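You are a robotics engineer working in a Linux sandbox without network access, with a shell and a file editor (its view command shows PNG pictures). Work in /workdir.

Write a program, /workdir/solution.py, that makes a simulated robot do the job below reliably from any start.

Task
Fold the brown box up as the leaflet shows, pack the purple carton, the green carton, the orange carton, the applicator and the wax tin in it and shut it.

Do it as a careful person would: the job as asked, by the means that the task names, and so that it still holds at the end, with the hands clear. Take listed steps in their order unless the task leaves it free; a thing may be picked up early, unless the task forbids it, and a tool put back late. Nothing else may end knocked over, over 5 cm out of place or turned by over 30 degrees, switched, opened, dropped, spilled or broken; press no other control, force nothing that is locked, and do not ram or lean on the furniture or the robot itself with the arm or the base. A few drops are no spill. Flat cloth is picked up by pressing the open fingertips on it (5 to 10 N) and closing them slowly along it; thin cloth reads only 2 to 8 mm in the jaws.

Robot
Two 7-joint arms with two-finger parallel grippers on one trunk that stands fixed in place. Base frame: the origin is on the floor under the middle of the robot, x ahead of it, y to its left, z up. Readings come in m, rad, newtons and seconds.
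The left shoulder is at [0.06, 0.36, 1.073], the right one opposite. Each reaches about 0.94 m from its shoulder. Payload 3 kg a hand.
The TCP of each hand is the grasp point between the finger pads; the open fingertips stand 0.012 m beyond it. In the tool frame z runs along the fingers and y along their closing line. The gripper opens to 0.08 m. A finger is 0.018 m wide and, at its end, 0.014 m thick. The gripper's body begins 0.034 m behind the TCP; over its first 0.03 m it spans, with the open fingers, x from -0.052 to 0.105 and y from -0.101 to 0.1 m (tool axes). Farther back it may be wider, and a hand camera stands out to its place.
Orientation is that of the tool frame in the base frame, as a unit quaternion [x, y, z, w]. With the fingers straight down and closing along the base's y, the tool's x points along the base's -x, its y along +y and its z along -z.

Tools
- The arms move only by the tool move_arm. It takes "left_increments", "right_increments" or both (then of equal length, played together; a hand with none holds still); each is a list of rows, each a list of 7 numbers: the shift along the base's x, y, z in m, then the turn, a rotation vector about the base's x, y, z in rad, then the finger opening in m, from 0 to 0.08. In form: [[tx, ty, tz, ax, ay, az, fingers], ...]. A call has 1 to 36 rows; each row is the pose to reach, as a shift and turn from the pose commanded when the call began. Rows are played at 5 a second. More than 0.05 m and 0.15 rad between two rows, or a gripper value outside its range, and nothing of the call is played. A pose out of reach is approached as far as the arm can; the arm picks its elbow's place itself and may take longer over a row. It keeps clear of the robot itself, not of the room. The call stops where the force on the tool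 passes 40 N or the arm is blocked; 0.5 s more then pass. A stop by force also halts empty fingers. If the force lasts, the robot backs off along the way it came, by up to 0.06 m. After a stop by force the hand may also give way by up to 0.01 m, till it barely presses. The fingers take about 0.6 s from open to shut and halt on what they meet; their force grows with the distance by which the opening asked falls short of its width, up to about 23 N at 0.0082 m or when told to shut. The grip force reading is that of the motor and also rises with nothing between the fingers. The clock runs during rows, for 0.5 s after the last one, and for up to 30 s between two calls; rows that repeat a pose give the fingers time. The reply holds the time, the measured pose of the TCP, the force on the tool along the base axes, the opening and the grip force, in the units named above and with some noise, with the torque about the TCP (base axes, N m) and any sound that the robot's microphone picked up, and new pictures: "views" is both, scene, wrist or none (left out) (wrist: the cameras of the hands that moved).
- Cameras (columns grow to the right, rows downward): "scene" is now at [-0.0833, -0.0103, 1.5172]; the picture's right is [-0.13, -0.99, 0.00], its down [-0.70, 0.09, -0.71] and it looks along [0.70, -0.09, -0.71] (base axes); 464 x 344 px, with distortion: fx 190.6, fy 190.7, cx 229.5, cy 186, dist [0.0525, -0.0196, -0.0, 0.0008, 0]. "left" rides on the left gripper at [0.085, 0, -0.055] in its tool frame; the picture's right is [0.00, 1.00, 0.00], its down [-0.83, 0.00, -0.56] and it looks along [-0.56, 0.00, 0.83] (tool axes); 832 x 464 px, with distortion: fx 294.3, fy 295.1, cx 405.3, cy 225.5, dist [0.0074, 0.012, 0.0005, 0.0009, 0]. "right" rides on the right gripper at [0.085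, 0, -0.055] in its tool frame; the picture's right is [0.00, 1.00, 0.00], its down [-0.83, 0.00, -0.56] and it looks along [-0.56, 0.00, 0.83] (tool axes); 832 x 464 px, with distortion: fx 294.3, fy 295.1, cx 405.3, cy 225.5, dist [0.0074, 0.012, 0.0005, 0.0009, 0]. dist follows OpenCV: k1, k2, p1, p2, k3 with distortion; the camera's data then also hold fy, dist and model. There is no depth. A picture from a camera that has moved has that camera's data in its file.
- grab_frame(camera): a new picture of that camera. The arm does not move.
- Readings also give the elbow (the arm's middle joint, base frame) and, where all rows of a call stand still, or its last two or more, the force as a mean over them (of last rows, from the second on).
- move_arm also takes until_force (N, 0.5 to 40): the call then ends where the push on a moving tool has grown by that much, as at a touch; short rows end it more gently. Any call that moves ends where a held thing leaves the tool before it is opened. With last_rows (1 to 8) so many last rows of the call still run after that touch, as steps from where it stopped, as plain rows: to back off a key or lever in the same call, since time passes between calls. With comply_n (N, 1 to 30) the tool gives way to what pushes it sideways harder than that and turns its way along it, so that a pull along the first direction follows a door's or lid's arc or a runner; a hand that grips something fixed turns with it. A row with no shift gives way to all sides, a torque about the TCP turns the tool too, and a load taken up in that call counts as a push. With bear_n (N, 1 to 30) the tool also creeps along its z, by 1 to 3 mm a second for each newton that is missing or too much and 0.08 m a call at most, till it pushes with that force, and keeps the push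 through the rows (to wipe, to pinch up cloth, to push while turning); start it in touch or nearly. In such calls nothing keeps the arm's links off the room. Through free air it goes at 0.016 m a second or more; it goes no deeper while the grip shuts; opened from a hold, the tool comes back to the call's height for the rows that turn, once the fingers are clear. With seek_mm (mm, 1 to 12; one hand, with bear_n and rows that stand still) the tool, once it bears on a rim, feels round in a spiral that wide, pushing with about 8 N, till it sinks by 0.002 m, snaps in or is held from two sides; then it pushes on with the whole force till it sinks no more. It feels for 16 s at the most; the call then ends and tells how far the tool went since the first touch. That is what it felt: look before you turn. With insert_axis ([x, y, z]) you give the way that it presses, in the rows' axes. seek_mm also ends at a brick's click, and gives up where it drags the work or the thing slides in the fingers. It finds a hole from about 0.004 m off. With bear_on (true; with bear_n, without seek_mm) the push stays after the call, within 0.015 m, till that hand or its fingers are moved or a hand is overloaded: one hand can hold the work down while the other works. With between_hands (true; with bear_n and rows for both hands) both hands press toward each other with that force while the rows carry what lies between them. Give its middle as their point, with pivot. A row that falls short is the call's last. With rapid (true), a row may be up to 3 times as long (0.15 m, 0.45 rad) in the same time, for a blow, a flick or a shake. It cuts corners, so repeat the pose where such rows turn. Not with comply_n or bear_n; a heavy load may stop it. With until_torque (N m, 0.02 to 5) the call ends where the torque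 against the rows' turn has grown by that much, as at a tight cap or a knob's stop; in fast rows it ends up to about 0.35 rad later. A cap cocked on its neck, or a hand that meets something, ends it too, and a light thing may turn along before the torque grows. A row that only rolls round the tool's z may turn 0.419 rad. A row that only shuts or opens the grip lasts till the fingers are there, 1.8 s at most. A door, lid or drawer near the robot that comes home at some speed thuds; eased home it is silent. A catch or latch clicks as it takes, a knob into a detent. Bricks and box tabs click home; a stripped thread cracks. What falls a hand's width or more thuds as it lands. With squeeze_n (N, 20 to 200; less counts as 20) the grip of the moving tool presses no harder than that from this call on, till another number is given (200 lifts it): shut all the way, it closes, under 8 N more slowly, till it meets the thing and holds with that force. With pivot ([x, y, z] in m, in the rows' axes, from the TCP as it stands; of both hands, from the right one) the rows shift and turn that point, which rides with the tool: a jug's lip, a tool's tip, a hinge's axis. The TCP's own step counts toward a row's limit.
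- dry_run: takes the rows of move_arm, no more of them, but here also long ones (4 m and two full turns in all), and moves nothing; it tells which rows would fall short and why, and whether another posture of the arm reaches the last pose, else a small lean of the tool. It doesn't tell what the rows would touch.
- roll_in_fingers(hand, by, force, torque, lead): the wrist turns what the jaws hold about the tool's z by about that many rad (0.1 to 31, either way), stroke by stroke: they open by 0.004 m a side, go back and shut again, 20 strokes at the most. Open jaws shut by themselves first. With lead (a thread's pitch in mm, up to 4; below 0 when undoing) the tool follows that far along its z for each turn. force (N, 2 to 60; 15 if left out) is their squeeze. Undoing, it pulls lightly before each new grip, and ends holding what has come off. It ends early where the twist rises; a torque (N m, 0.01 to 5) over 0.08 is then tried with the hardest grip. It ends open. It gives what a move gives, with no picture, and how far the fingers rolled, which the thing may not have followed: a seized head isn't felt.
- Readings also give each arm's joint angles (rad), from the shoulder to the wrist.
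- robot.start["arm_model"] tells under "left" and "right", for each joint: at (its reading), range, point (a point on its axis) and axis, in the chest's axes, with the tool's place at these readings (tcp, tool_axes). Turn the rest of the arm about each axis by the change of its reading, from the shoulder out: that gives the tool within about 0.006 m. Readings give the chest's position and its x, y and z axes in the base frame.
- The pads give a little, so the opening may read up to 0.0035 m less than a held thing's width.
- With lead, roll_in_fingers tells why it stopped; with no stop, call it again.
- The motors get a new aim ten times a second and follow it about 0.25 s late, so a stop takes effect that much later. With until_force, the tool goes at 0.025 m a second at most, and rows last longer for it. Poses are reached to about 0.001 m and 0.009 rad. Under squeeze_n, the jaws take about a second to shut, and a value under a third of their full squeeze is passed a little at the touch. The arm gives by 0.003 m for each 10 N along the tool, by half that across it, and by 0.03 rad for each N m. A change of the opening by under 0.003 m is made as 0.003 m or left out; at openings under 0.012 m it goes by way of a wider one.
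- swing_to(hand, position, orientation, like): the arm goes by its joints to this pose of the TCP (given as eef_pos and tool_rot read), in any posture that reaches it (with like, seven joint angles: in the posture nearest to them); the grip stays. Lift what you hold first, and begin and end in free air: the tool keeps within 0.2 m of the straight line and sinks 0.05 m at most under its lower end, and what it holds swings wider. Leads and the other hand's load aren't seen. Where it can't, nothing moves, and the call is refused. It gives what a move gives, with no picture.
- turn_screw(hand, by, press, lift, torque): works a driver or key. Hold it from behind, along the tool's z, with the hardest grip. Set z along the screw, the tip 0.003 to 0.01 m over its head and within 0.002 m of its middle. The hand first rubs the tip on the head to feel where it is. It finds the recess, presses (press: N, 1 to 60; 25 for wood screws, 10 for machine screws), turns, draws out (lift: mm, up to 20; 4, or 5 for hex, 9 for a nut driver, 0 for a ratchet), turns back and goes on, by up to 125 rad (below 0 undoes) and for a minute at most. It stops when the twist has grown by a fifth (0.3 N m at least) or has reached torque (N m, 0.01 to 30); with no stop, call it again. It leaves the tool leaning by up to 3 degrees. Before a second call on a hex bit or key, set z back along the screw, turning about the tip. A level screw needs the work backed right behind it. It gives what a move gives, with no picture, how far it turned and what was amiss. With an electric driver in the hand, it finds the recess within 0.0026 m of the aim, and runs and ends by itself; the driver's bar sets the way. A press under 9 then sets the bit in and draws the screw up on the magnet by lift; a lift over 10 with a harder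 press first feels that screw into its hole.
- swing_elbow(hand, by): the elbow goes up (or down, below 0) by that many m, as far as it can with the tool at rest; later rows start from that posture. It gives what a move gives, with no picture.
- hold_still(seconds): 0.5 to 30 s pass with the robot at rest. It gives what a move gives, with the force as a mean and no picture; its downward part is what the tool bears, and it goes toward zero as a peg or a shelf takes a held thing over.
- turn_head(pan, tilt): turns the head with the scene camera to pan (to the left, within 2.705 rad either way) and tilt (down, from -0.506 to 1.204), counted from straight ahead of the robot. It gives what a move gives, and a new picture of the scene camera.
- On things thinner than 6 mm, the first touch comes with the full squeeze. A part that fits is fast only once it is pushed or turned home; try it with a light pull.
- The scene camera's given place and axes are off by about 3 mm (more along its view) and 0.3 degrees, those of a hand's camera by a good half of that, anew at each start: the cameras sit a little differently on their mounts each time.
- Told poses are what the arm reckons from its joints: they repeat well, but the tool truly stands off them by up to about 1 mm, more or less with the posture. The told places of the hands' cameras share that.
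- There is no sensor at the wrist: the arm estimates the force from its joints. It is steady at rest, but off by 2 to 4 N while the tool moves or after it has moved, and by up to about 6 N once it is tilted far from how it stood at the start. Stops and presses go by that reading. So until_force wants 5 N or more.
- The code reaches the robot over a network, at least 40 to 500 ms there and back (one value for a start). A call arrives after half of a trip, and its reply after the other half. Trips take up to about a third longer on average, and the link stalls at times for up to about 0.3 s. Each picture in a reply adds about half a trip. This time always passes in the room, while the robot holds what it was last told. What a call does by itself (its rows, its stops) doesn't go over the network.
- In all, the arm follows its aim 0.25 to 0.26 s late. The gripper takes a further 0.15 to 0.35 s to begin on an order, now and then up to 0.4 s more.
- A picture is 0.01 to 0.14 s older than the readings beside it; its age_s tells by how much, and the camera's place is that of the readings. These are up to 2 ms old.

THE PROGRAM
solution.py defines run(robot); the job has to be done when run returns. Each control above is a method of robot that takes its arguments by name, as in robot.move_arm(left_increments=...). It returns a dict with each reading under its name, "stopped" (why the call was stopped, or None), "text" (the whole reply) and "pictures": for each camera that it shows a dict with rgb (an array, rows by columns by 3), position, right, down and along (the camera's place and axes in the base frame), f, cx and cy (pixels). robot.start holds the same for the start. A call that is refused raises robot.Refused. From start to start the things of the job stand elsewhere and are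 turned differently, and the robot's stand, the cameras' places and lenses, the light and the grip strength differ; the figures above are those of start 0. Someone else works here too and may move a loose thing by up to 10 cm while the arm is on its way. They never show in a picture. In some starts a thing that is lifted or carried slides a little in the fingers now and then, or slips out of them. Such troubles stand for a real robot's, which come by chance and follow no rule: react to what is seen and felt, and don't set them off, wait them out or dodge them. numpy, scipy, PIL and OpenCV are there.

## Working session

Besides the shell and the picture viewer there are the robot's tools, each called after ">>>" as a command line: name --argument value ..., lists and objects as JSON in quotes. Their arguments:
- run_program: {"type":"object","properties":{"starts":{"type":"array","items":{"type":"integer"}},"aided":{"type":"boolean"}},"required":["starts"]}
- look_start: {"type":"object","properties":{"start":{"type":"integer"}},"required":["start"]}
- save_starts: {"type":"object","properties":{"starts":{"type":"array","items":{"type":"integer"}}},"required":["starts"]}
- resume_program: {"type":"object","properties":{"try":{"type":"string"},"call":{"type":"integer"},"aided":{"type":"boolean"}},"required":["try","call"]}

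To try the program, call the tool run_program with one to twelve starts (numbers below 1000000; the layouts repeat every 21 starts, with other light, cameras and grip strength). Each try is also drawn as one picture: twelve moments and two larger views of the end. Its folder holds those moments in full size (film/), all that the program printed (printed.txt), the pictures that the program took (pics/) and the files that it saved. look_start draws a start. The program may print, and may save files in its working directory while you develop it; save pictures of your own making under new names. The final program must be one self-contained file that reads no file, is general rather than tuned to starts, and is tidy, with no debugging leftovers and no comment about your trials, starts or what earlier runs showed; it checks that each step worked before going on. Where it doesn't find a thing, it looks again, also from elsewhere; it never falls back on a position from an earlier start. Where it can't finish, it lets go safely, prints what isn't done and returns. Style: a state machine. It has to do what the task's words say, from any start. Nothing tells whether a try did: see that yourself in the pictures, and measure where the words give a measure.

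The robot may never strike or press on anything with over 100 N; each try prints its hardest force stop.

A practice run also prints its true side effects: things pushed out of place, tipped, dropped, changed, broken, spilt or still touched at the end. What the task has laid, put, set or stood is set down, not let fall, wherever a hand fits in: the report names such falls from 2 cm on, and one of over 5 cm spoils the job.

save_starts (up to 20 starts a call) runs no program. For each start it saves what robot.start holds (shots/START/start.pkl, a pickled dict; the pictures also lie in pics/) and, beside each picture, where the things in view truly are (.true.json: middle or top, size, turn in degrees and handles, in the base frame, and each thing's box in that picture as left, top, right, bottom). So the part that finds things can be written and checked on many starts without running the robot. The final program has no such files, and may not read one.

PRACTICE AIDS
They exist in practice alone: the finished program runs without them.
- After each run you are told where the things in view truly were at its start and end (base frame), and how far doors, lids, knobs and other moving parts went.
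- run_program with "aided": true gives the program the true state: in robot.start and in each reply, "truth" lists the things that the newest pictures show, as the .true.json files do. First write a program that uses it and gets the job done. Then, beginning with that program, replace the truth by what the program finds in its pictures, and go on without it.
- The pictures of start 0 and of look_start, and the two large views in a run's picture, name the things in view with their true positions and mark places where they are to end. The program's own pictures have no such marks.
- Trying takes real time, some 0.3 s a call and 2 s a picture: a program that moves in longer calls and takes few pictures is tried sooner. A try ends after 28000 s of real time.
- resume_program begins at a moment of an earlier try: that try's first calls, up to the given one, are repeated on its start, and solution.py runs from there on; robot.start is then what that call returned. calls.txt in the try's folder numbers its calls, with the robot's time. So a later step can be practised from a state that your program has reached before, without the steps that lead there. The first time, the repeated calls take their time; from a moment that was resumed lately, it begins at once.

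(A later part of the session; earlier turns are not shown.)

View /workdir/tmp/all_right.png

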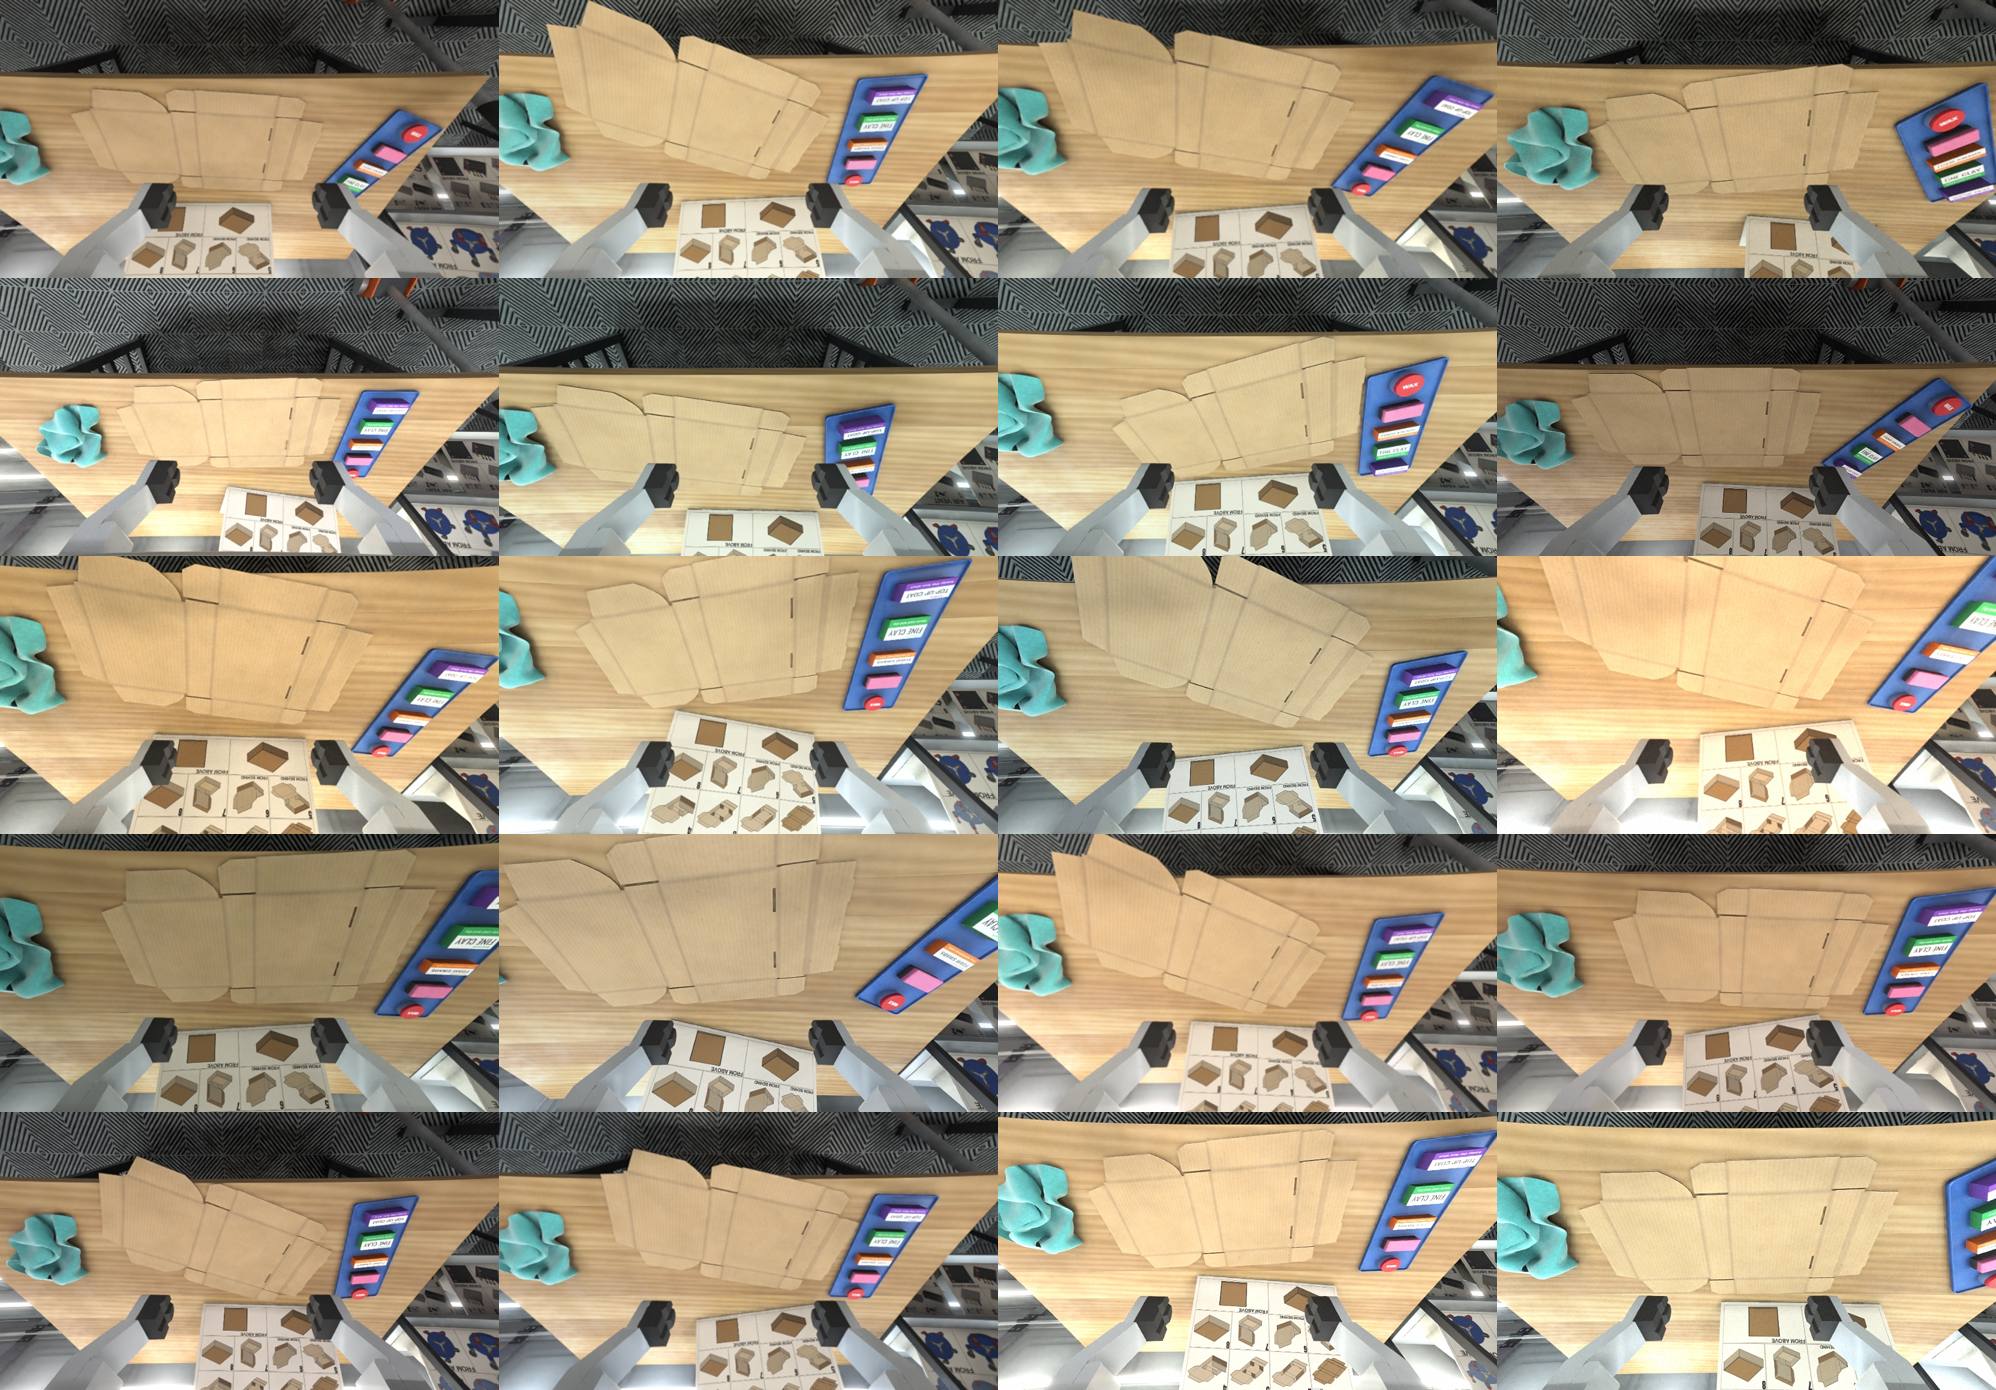

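View /workdir/tmp/all_scene.png

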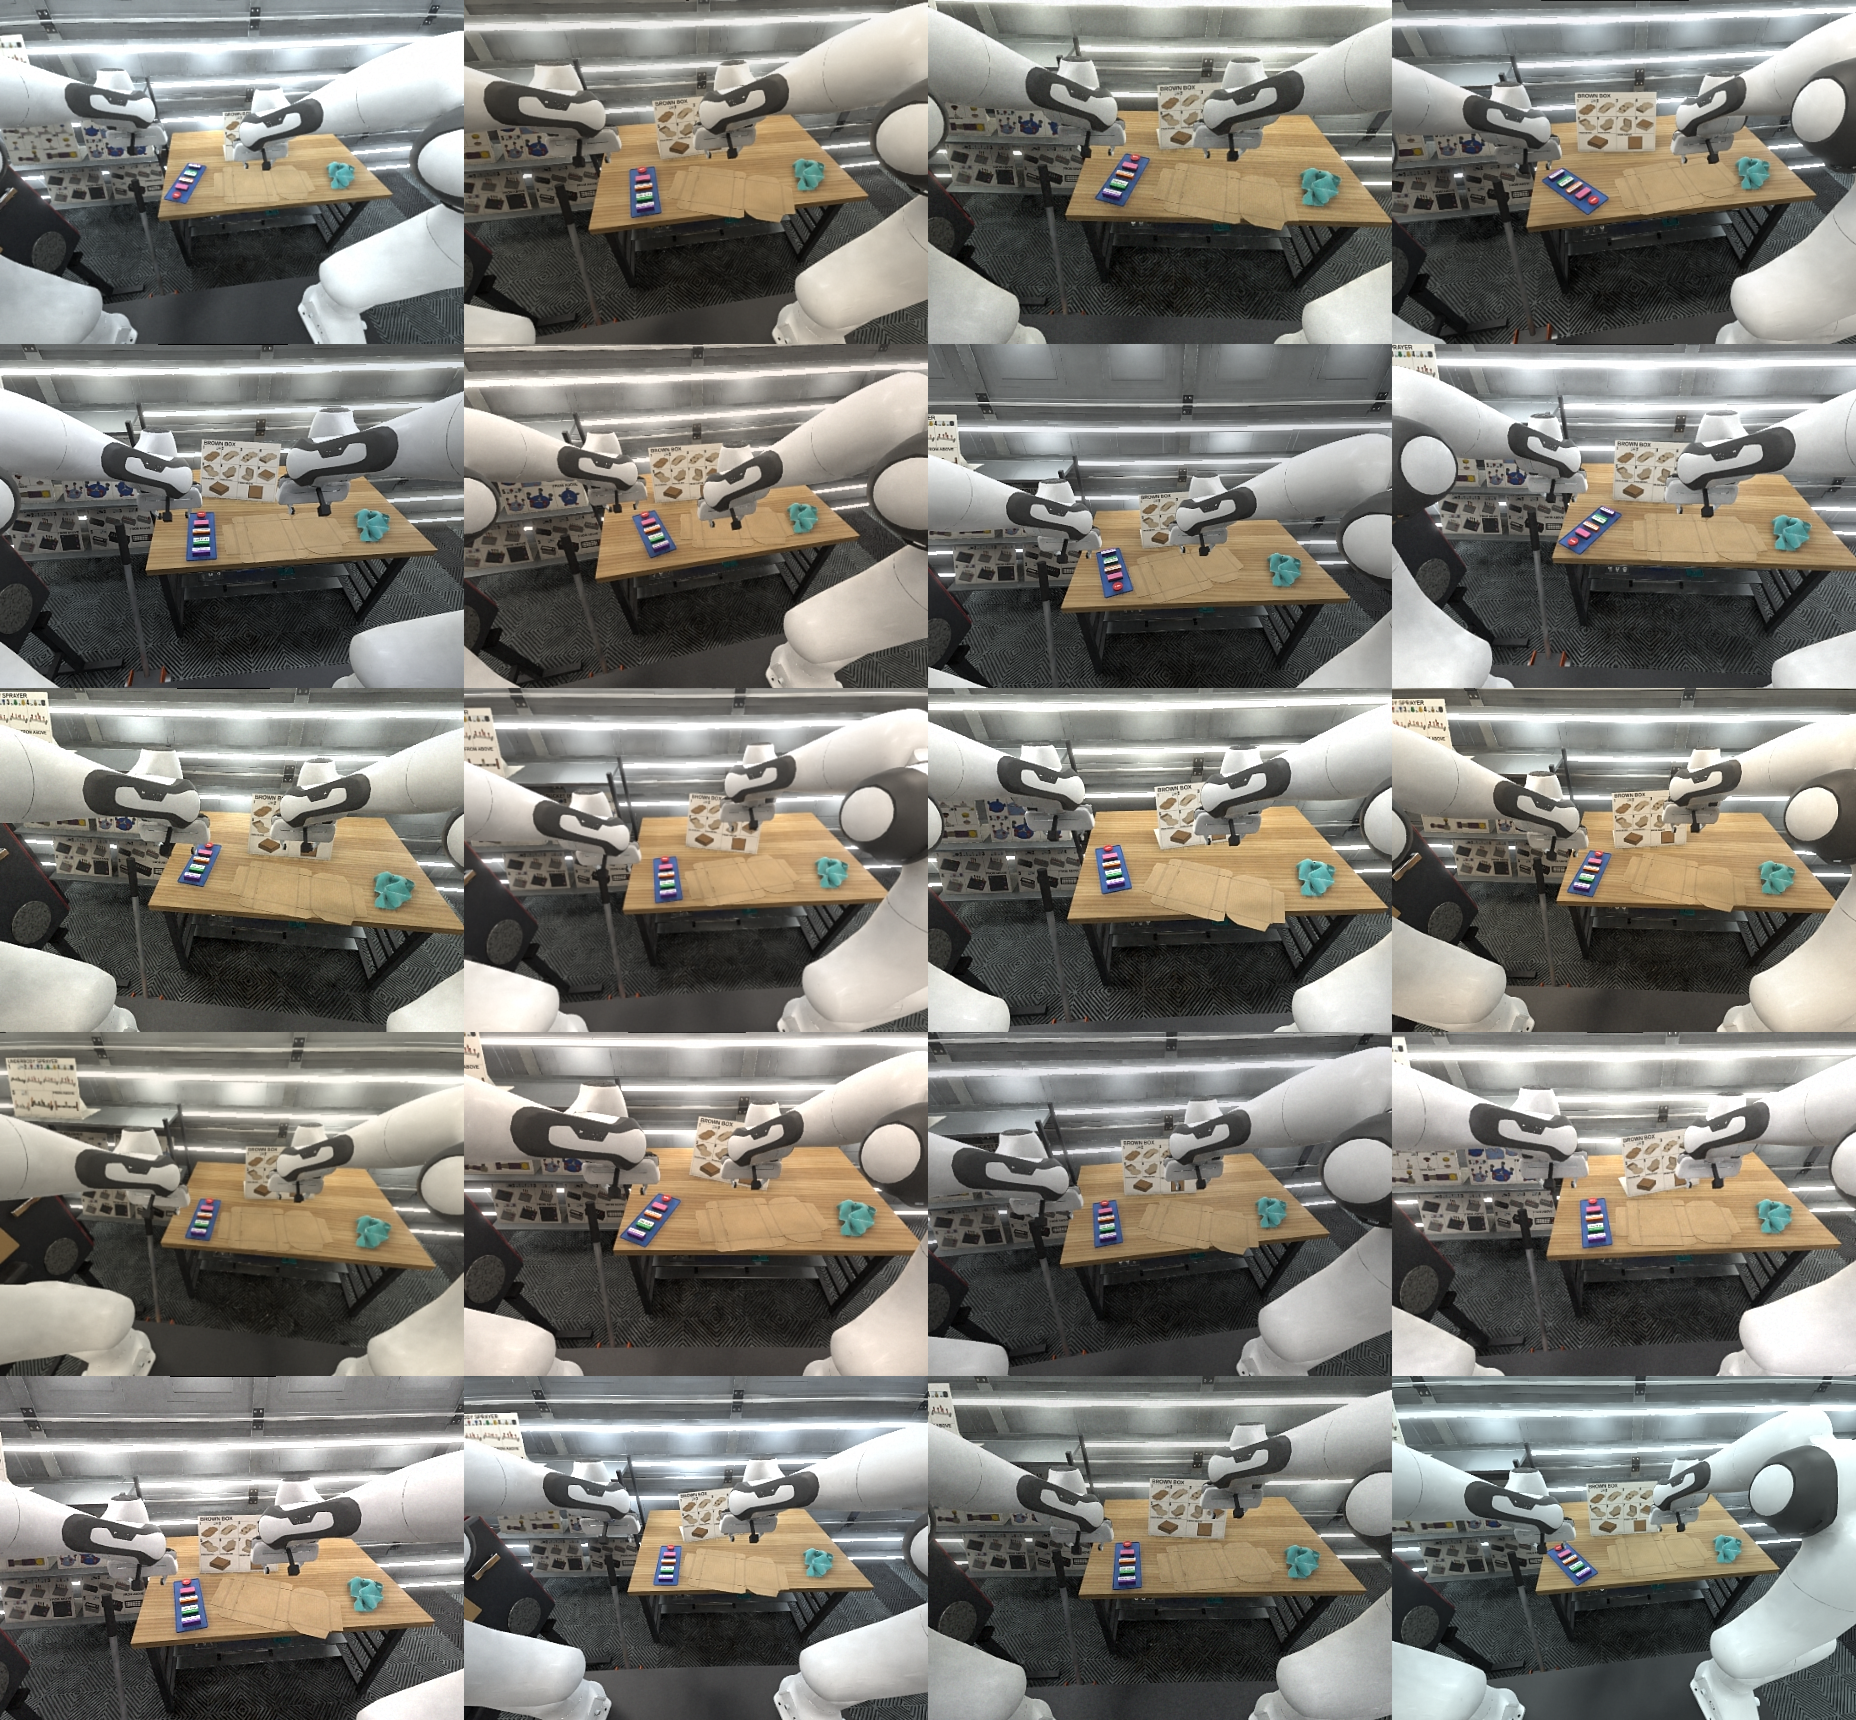

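```bash
cd /workdir; mkdir -p dev; cat > dev/base0.py <<'E'
import json, math, pickle
import numpy as np
from scipy.spatial.transform import Rotation as Rot, Slerp

def R_down(yaw=0.0):
    return Rot.from_euler('z', yaw) * Rot.from_quat([0, 1, 0, 0])

class Arms:
    def __init__(self, robot):
        self.r = robot
        self.last = robot.start
        self.pose = {h: (np.array(robot.start[h + '_eef_pos']), Rot.from_quat(robot.start[h + '_tool_rot'])) for h in ('left', 'right')}
        self.open = {h: min(0.08, robot.start[h + '_opening']) for h in ('left', 'right')}
    def go(self, hand, p, R, g=None, step=0.04, views='none', **kw):
        p0, R0 = self.pose[hand]
        g = self.open[hand] if g is None else g
        d = np.array(p) - p0
        rv = (R * R0.inv()).as_rotvec()
        n = max(1, int(math.ceil(max(np.linalg.norm(d) / step, np.linalg.norm(rv) / 0.13))))
        rows = [list(d * i / n) + list(rv * i / n) + [g] for i in range(1, n + 1)]
        rep = self.r.move_arm(**{hand + '_increments': rows}, views=views, **kw)
        self.pose[hand] = (np.array(p), R); self.open[hand] = g
        self.last = rep
        return rep
E
cat dev/base0.py > solution.py; cat >> solution.py <<'E'
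def run(robot):
    A = Arms(robot)
    print(json.dumps(robot.start['truth'])[:6000])
    R = Rot.from_euler('y', -0.6) * R_down()
    rep = A.go('right', [0.80, -0.2, 0.95], R, views='wrist')
    print(rep['text'])
    rep = A.go('right', [0.86, -0.2, 0.90], R, views='wrist')
    rep = A.go('right', [0.86, -0.12, 0.90], R, views='wrist')
    R = Rot.from_euler('y', 0.6) * R_down()
    A.go('right', [0.80, -0.2, 1.0], R_down())
    rep = A.go('right', [0.74, -0.3, 0.95], R, views='wrist')
    print(rep['text'])
    print(json.dumps(rep['truth']))
    rep = A.go('right', [0.74, -0.15, 0.87], R, views='wrist')
    rep = A.go('right', [0.74, -0.45, 0.87], R, views='wrist')
    print(json.dumps(rep['truth']))
E
```

```text
(no output)
```

>>> run_program --starts '[0]' --aided true

```text
start 0: the program ran to its end; ended at 13 s after 7 calls; force stops 0; side effects: none; picture: runs/003_start0/film.png
truly, at the start (base frame, m): brown box middle [0.702, -0.223, 0.741], turned 176.0 degrees; purple carton middle [0.873, 0.088, 0.757], turned 68.0 degrees; brown box inside top [0.702, -0.224, 0.743], turned 176.0 degrees; green carton middle [0.813, 0.113, 0.753], turned 68.0 degrees; orange carton middle [0.753, 0.137, 0.754], turned 68.0 degrees; applicator middle [0.699, 0.16, 0.755], turned 68.0 degrees; wax tin middle [0.639, 0.184, 0.754], turned 68.0 degrees; brown box right side middle [0.574, -0.214, 0.741], turned to 0.0 degrees (shut 90.0, open 0.0); brown box right front ear middle [0.583, -0.096, 0.741], turned to -0.0 degrees (shut 90.0, open 0.0); brown box right back ear middle [0.566, -0.331, 0.741], turned to 0.0 degrees (shut 90.0, open 0.0); brown box front wall middle [0.711, -0.105, 0.741], turned to -0.0 degrees (shut 90.0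, open 0.0); brown box back wall middle [0.694, -0.341, 0.741], turned to -0.0 degrees (shut 90.0, open 0.0); blue goods tray middle [0.757, 0.136, 0.744], turned 68.0 degrees; brown box wall top middle [0.713, -0.075, 0.741], turned to -0.0 degrees (shut 90.0, open 0.0); brown box right lid wing middle [0.568, -0.448, 0.741], turned to 0.0 degrees (shut 90.0, open 0.0); brown box inner wall middle [0.715, -0.046, 0.741], turned to -0.0 degrees (shut 90.0, open 0.0)
truly, at the end (base frame, m): brown box middle [0.702, -0.223, 0.741], turned 176.0 degrees; purple carton middle [0.873, 0.088, 0.757], turned 68.0 degrees; brown box inside top [0.702, -0.224, 0.743], turned 176.0 degrees; green carton middle [0.813, 0.113, 0.753], turned 68.0 degrees; orange carton middle [0.753, 0.137, 0.754], turned 68.0 degrees; applicator middle [0.699, 0.16, 0.755], turned 68.0 degrees; wax tin middle [0.639, 0.184, 0.754], turned 68.0 degrees; brown box left lid wing middle [0.803, -0.465, 0.741], turned to 0.0 degrees (shut 90.0, open 0.0); brown box lid middle [0.686, -0.453, 0.741], turned to 0.0 degrees (shut 90.0, open 0.0); brown box lid flap middle [0.678, -0.562, 0.741], turned to 0.0 degrees (shut 90.0, open 0.0); brown box back wall middle [0.694, -0.341, 0.741], turned to -0.0 degrees (shut 90.0, open 0.0); brown box left back ear middle [0.822, -0.349, 0.741], turned to 0.0 degrees (shut 90.0, open 0.0); brown box right lid wing middle [0.568, -0.448, 0.741], turned to 0.0 degrees (shut 90.0, open 0.0); brown box right back ear middle [0.566, -0.331, 0.741], turned to 0.0 degrees (shut 90.0, open 0.0); box leaflet middle [1.016, -0.321, 0.873], turned -90.0 degrees; teal towel middle [0.698, -0.77, 0.759], its own corners [[0.714, -0.763, 0.741], [0.76, -0.85, 0.741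], [0.714, -0.802, 0.791], [0.6, -0.674, 0.741]], 29% lying open
truly, parts that move: brown box right side turns from 90 (shut) to 0 (open) degrees: 0 at the start, 0 to 0 on the way, 0 at the end; brown box right front ear turns from 90 (shut) to 0 (open) degrees: -0 at the start, -0 to -0 on the way, -0 at the end; brown box right back ear turns from 90 (shut) to 0 (open) degrees: 0 at the start, 0 to 0 on the way, 0 at the end; brown box front wall turns from 90 (shut) to 0 (open) degrees: -0 at the start, -0 to -0 on the way, -0 at the end; brown box back wall turns from 90 (shut) to 0 (open) degrees: -0 at the start, -0 to -0 on the way, -0 at the end; brown box wall top turns from 90 (shut) to 0 (open) degrees: -0 at the start, -0 to -0 on the way, -0 at the end; brown box right lid wing turns from 90 (shut) to 0 (open) degrees: 0 at the start, 0 to 0 on the way, 0 at the end; brown box inner wall turns from 90 (shut) to 0 (open) degrees: -0 at the start, -0 to -0 on the way, -0 at the end
 "yaw": 176.0}, {"name": "green carton", "centre": [0.813, 0.113, 0.753], "size": [0.07, 0.04, 0.018], "yaw": 68.0, "tilt": 0, "foot_top_z": [0.744, 0.762]}, {"name": "orange carton", "centre": [0.753, 0.137, 0.754], "size": [0.08, 0.026, 0.02], "yaw": 68.0, "tilt": 0, "foot_top_z": [0.744, 0.764]}, {"name": "applicator", "centre": [0.699, 0.16, 0.755], "size": [0.07, 0.032, 0.022], "yaw": 68.0, "tilt": 0, "foot_top_z": [0.744, 0.766]}, {"name": "wax tin", "centre": [0.639, 0.184, 0.754], "size": [0.046, 0.044, 0.02], "yaw": 68.0, "tilt": 0, "foot_top_z": [0.744, 0.764]}, {"name": "brown box left lid wing", "centre": [0.803, -0.465, 0.741], "handles": [[0.819, -0.479, 0.741]], "moves": "turns", "axis": [-0.07, -1.0, 0.0], "pivot": [0.783, -0.46, 0.741], "now": 0.0, "shut_open":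 [90.0, 0.0]}, {"name": "brown box lid", "centre": [0.686, -0.453, 0.741], "moves": "turns", "axis": [-1.0, 0.07, 0.0], "pivot": [0.692, -0.367, 0.741], "now": 0.0, "shut_open": [90.0, 0.0]}, {"name": "brown box lid flap", "centre": [0.678, -0.562, 0.741], "handles": [[0.677, -0.576, 0.741]], "moves": "turns", "axis": [-1.0, 0.07, 0.0], "pivot": [0.68, -0.539, 0.741], "now": 0.0, "shut_open": [90.0, 0.0]}, {"name": "brown box back wall", "centre": [0.694, -0.341, 0.741], "moves": "turns", "axis": [-1.0, 0.07, 0.0], "pivot": [0.696, -0.314, 0.741], "now": -0.0, "shut_open": [90.0, 0.0]}, {"name": "brown box left back ear", "centre": [0.822, -0.349, 0.741], "handles": [[0.81, -0.371, 0.741]], "moves": "turns", "axis": [-1.0, 0.07, 0.0], "pivot": [0.825, -0.32, 0.741], "now": 0.0, "shut_open": [90.0, 0.0]}, {"name": "brown box right lid wing", "centre": [0.568, -0.448, 0.741], "handles": [[0.551, -0.46, 0.741]], "moves": "turns", "axis": [0.07, 1.0, 0.0], "pivot": [0.589, -0.447, 0.741], "now": 0.0, "shut_open": [90.0, 0.0]}, {"name": "brown box right back ear", "centre": [0.566, -0.331, 0.741], "handles": [[0.569, -0.354, 0.741]], "moves": "turns", "axis": [-1.0, 0.07, 0.0], "pivot": [0.568, -0.302, 0.741], "now": 0.0, "shut_open": [90.0, 0.0]}, {"name": "box leaflet", "centre": [1.016, -0.321, 0.873], "size": [0.42, 0.193, 0.265], "yaw": -90.0, "tilt": 0, "foot_top_z": [0.74, 1.005]}, {"name": "teal towel", "centre": [0.698, -0.77, 0.759], "corners": [[0.76, -0.85, 0.741], [0.77, -0.721, 0.746], [0.6, -0.674, 0.741], [0.592, -0.753, 0.741]], "top_z": 0.794, "own_corners": [[0.714, -0.763, 0.741], [0.76, -0.85, 0.741], [0.714, -0.802, 0.791], [0.6, -0.674, 0.741]], "lies_open": 0.29}]
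```

```bash
cd /workdir; ls -R runs/003_start0; cat runs/003_start0/calls.txt; head -c 9000 runs/003_start0/printed.txt | tail -c 3500
```

```text
runs/003_start0:
calls.txt
film
film.png
pics
printed.txt
solution.py

runs/003_start0/film:
00_0s.png
01_0s.png
02_5s.png
03_5s.png
04_5s.png
05_5s.png
06_11s.png
07_11s.png
08_11s.png
09_11s.png
10_13s.png
11_13s.png

runs/003_start0/pics:
000_left.json
000_left.png
000_right.json
000_right.png
000_scene.json
000_scene.png
001_right.json
001_right.png
002_right.json
002_right.png
003_right.json
003_right.png
006_right.json
006_right.png
007_right.json
007_right.png
009_right.json
009_right.png
1 2.4 s move_arm
2 3.7 s move_arm
3 5.4 s move_arm
4 7.5 s move_arm
5 9.2 s move_arm
6 10.6 s move_arm
7 13.2 s move_arm
1, 0.741], "moves": "turns", "axis": [-1.0, 0.07, 0.0], "pivot": [0.696, -0.314, 0.741], "now": -0.0, "shut_open": [90.0, 0.0]}, {"name": "brown box left side", "centre": [0.83, -0.232, 0.741], "moves": "turns", "axis": [-0.07, -1.0, 0.0], "pivot": [0.804, -0.23, 0.741], "now": 0.0, "shut_open": [90.0, 0.0]}, {"name": "brown box left back ear", "centre": [0.822, -0.349, 0.741], "handles": [[0.81, -0.371, 0.741]], "moves": "turns", "axis": [-1.0, 0.07, 0.0], "pivot": [0.825, -0.32, 0.741], "now": 0.0, "shut_open": [90.0, 0.0]}, {"name": "brown box front wall", "centre": [0.711, -0.105, 0.741], "moves": "turns", "axis": [1.0, -0.07, 0.0], "pivot": [0.709, -0.131, 0.741], "now": -0.0, "shut_open": [90.0, 0.0]}, {"name": "brown box lid", "centre": [0.686, -0.453, 0.741], "moves": "turns", "axis": [-1.0, 0.07, 0.0], "pivot": [0.692, -0.367, 0.741], "now": 0.0, "shut_open": [90.0, 0.0]}, {"name": "brown box left front ear", "centre": [0.838, -0.114, 0.741], "handles": [[0.829, -0.091, 0.741]], "moves": "turns", "axis": [1.0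, -0.07, 0.0], "pivot": [0.837, -0.144, 0.741], "now": -0.0, "shut_open": [90.0, 0.0]}, {"name": "brown box right side", "centre": [0.574, -0.214, 0.741], "moves": "turns", "axis": [0.07, 1.0, 0.0], "pivot": [0.601, -0.215, 0.741], "now": 0.0, "shut_open": [90.0, 0.0]}, {"name": "brown box right back ear", "centre": [0.566, -0.331, 0.741], "handles": [[0.569, -0.354, 0.741]], "moves": "turns", "axis": [-1.0, 0.07, 0.0], "pivot": [0.568, -0.302, 0.741], "now": 0.0, "shut_open": [90.0, 0.0]}, {"name": "brown box left lid wing", "centre": [0.803, -0.465, 0.741], "handles": [[0.819, -0.479, 0.741]], "moves": "turns", "axis": [-0.07, -1.0, 0.0], "pivot": [0.783, -0.46, 0.741], "now": 0.0, "shut_open": [90.0, 0.0]}]
[{"name": "brown box", "centre": [0.702, -0.223, 0.741], "size": [0.203, 0.183, 0.003], "yaw": 176.0, "tilt": 0, "foot_top_z": [0.74, 0.743]}, {"name": "purple carton", "centre": [0.873, 0.088, 0.757], "size": [0.075, 0.028, 0.026], "yaw": 68.0, "tilt": 0, "foot_top_z": [0.744, 0.77]}, {"name": "brown box inside", "top": [0.702, -0.224, 0.743], "size": [0.176, 0.146], "yaw": 176.0}, {"name": "green carton", "centre": [0.813, 0.113, 0.753], "size": [0.07, 0.04, 0.018], "yaw": 68.0, "tilt": 0, "foot_top_z": [0.744, 0.762]}, {"name": "orange carton", "centre": [0.753, 0.137, 0.754], "size": [0.08, 0.026, 0.02], "yaw": 68.0, "tilt": 0, "foot_top_z": [0.744, 0.764]}, {"name": "applicator", "centre": [0.699, 0.16, 0.755], "size": [0.07, 0.032, 0.022], "yaw": 68.0, "tilt": 0, "foot_top_z": [0.744, 0.766]}, {"name": "wax tin", "centre": [0.639, 0.184, 0.754], "size": [0.046, 0.044, 0.02], "yaw": 68.0, "tilt": 0, "foot_top_z": [0.744, 0.764]}, {"name": "brown box left lid wing", "centre": [0.803, -0.465, 0.741], "handles": [[0.819, -0.479, 0.741]], "moves": "turns", "axis":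 [-0.07, -1.0, 0.0], "pivot": [0.783, -0.46, 0.741], "now": 0.0, "shut_open": [90.0, 0.0]}, {"name": "brown box lid", "centre": [0.686, -0.453, 0.741], "moves": "turns", "axis": [-1.0, 0.07, 0.0], "pivot": [0.692, -0.367, 0.741], "now": 0.0, "shut_open": [90.0, 0.0]}, {"name": "brown box lid flap", "centre": [0.678, -0.562, 0.741], "handles": [[0.677, -0.576, 0.741]], "moves": "turns", "axis": [-1.0, 0.07, 0.0], "pivot": [0.68, -0.539, 0.741], "now": 0.0, "shut_open": [90.0, 0.0]}, {"name": "brown box back wall", "centre": [0.694, -0.341, 0.741], "moves": "turns", "axis": [-1.0, 0.07, 0.0], "pivot": [0.696, -0.314, 0.741], "now": -0.0, "shut_open": [90.0, 0.
```

View /workdir/runs/003_start0/film.png

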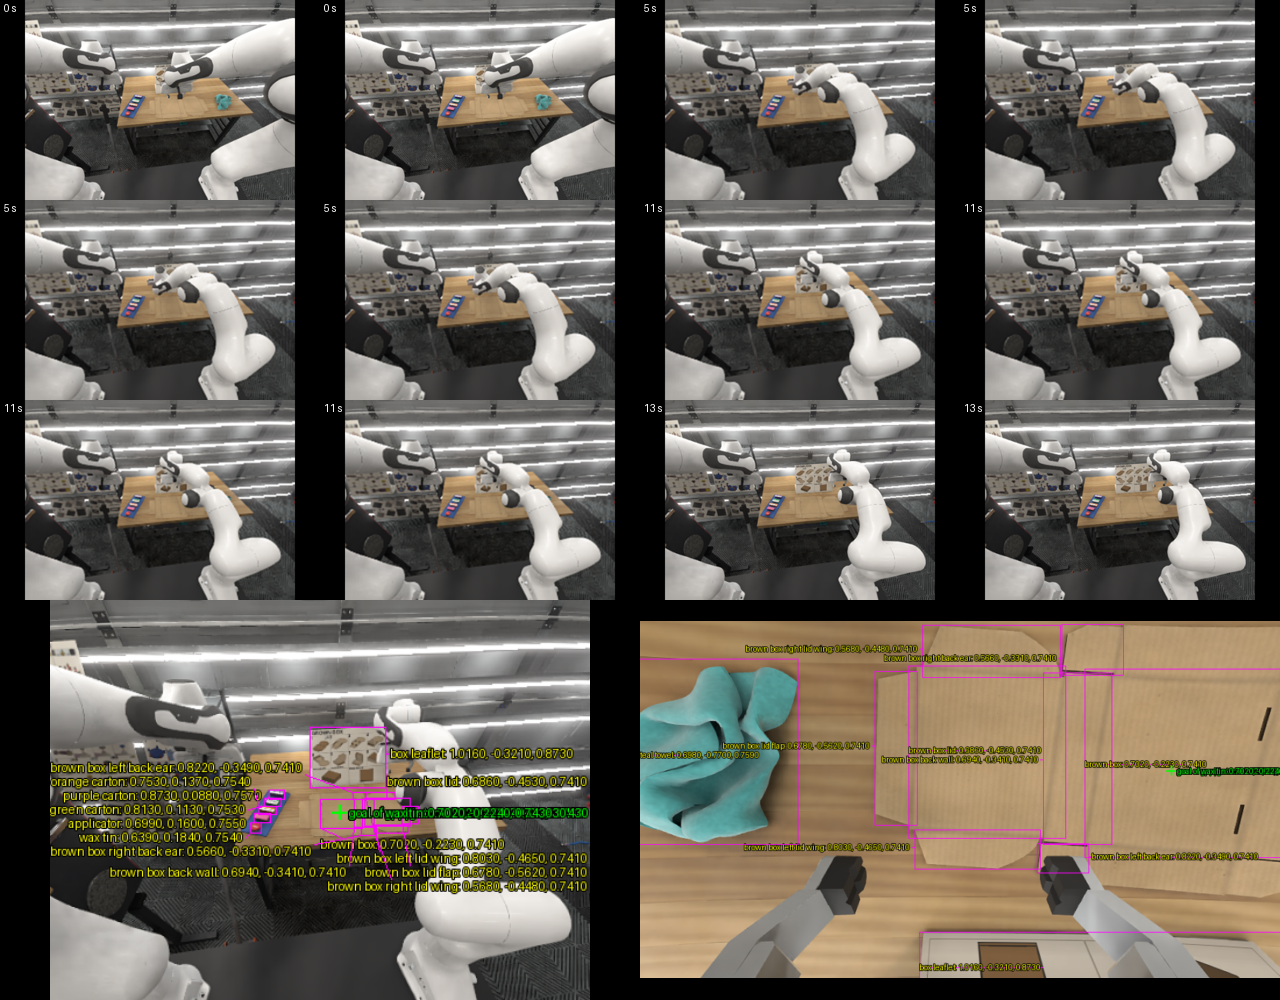

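```bash
cd /workdir; python3 - <<'E'
from PIL import Image
ims=[Image.open(f'runs/003_start0/pics/00{k}_right.png').rotate(180) for k in (1,2)]
M=Image.new('RGB',(1664,1856))
for i,m in enumerate(ims): M.paste(m.resize((1664,928),Image.LANCZOS),(0,928*i))
M.save('tmp/a.png')
E
```

```text
(no output)
```

View /workdir/tmp/a.png

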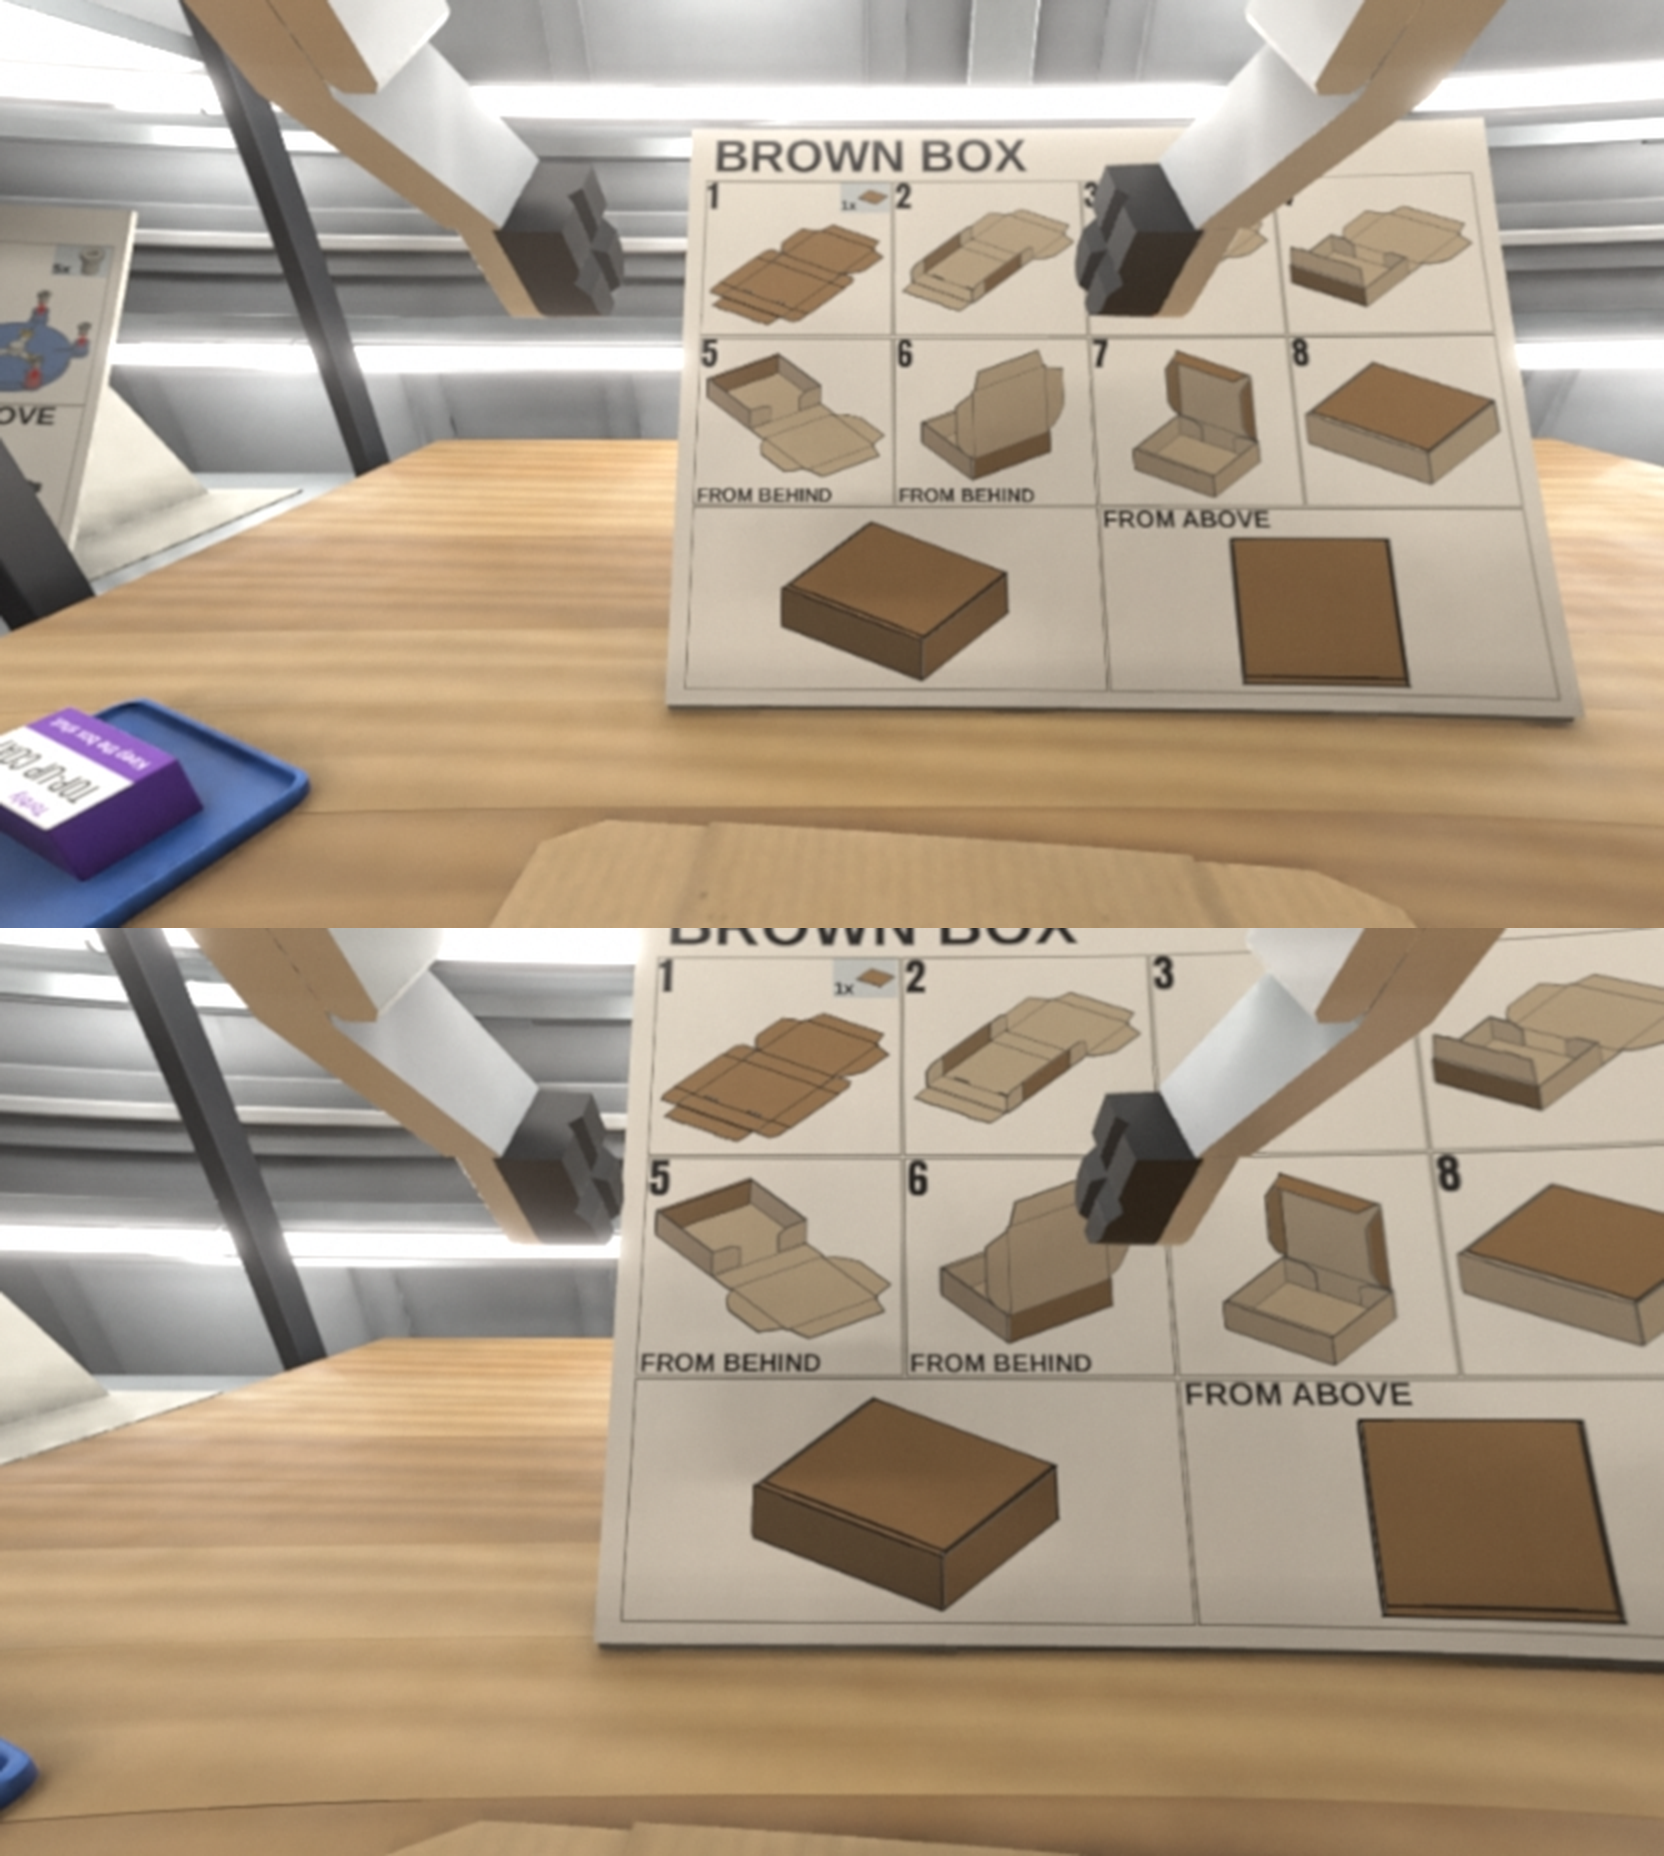

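```bash
cd /workdir; cat > dev/viz.py <<'E'
import json, numpy as np, cv2
from PIL import Image
def load(path):
    c=json.load(open(path.replace('.png','.json')))
    c={k:(np.array(v) if isinstance(v,list) else v) for k,v in c.items()}
    c['rgb']=np.array(Image.open(path).convert('RGB'))
    return c
def project(c,P):
    P=np.asarray(P,float)-c['position']
    z=P@c['along']; x=(P@c['right'])/z; y=(P@c['down'])/z
    k1,k2,p1,p2,k3=c.get('dist',np.zeros(5))
    r2=x*x+y*y; s=1+k1*r2+k2*r2*r2+k3*r2**3
    xd=x*s+2*p1*x*y+p2*(r2+2*x*x); yd=y*s+p1*(r2+2*y*y)+2*p2*x*y
    return np.stack([c['f']*xd+c['cx'],c.get('fy',c['f'])*yd+c['cy']],-1)
def ortho(c,o,ex,ey,xr,yr,res):
    xs=np.arange(xr[0],xr[1],res); ys=np.arange(yr[0],yr[1],res)
    X,Y=np.meshgrid(xs,ys)
    P=np.array(o)+X[...,None]*np.array(ex)+Y[...,None]*np.array(ey)
    uv=project(c,P).astype(np.float32)
    return cv2.remap(c['rgb'],uv[...,0],uv[...,1],cv2.INTER_CUBIC)
E
python3 - <<'E'
import sys; sys.path.insert(0,'dev')
from viz import *
import glob
a=np.radians(176)
ex=np.array([np.cos(a),np.sin(a),0]); ey=np.array([-np.sin(a),np.cos(a),0])
out=[]
for k in ('007','009'):
    c=load(f'runs/003_start0/pics/{k}_right.png')
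    im=ortho(c,[0.702,-0.223,0.743],ey,ex,(-0.23,0.41),(-0.17,0.17),0.0004)
    for v in np.arange(-0.2,0.41,0.05):
        x=int((v+0.23)/0.0004); cv2.line(im,(x,0),(x,15),(255,0,0),1); cv2.putText(im,f'{v*1000:.0f}',(x+2,28),0,0.5,(255,0,0),1)
    for v in np.arange(-0.15,0.16,0.05):
        x=int((v+0.17)/0.0004); cv2.line(im,(0,x),(15,x),(255,0,0),1); cv2.putText(im,f'{v*1000:.0f}',(18,x+5),0,0.5,(255,0,0),1)
    out.append(im)
Image.fromarray(np.vstack(out)).save('tmp/a.png')
E
```

```text
(no output)
```

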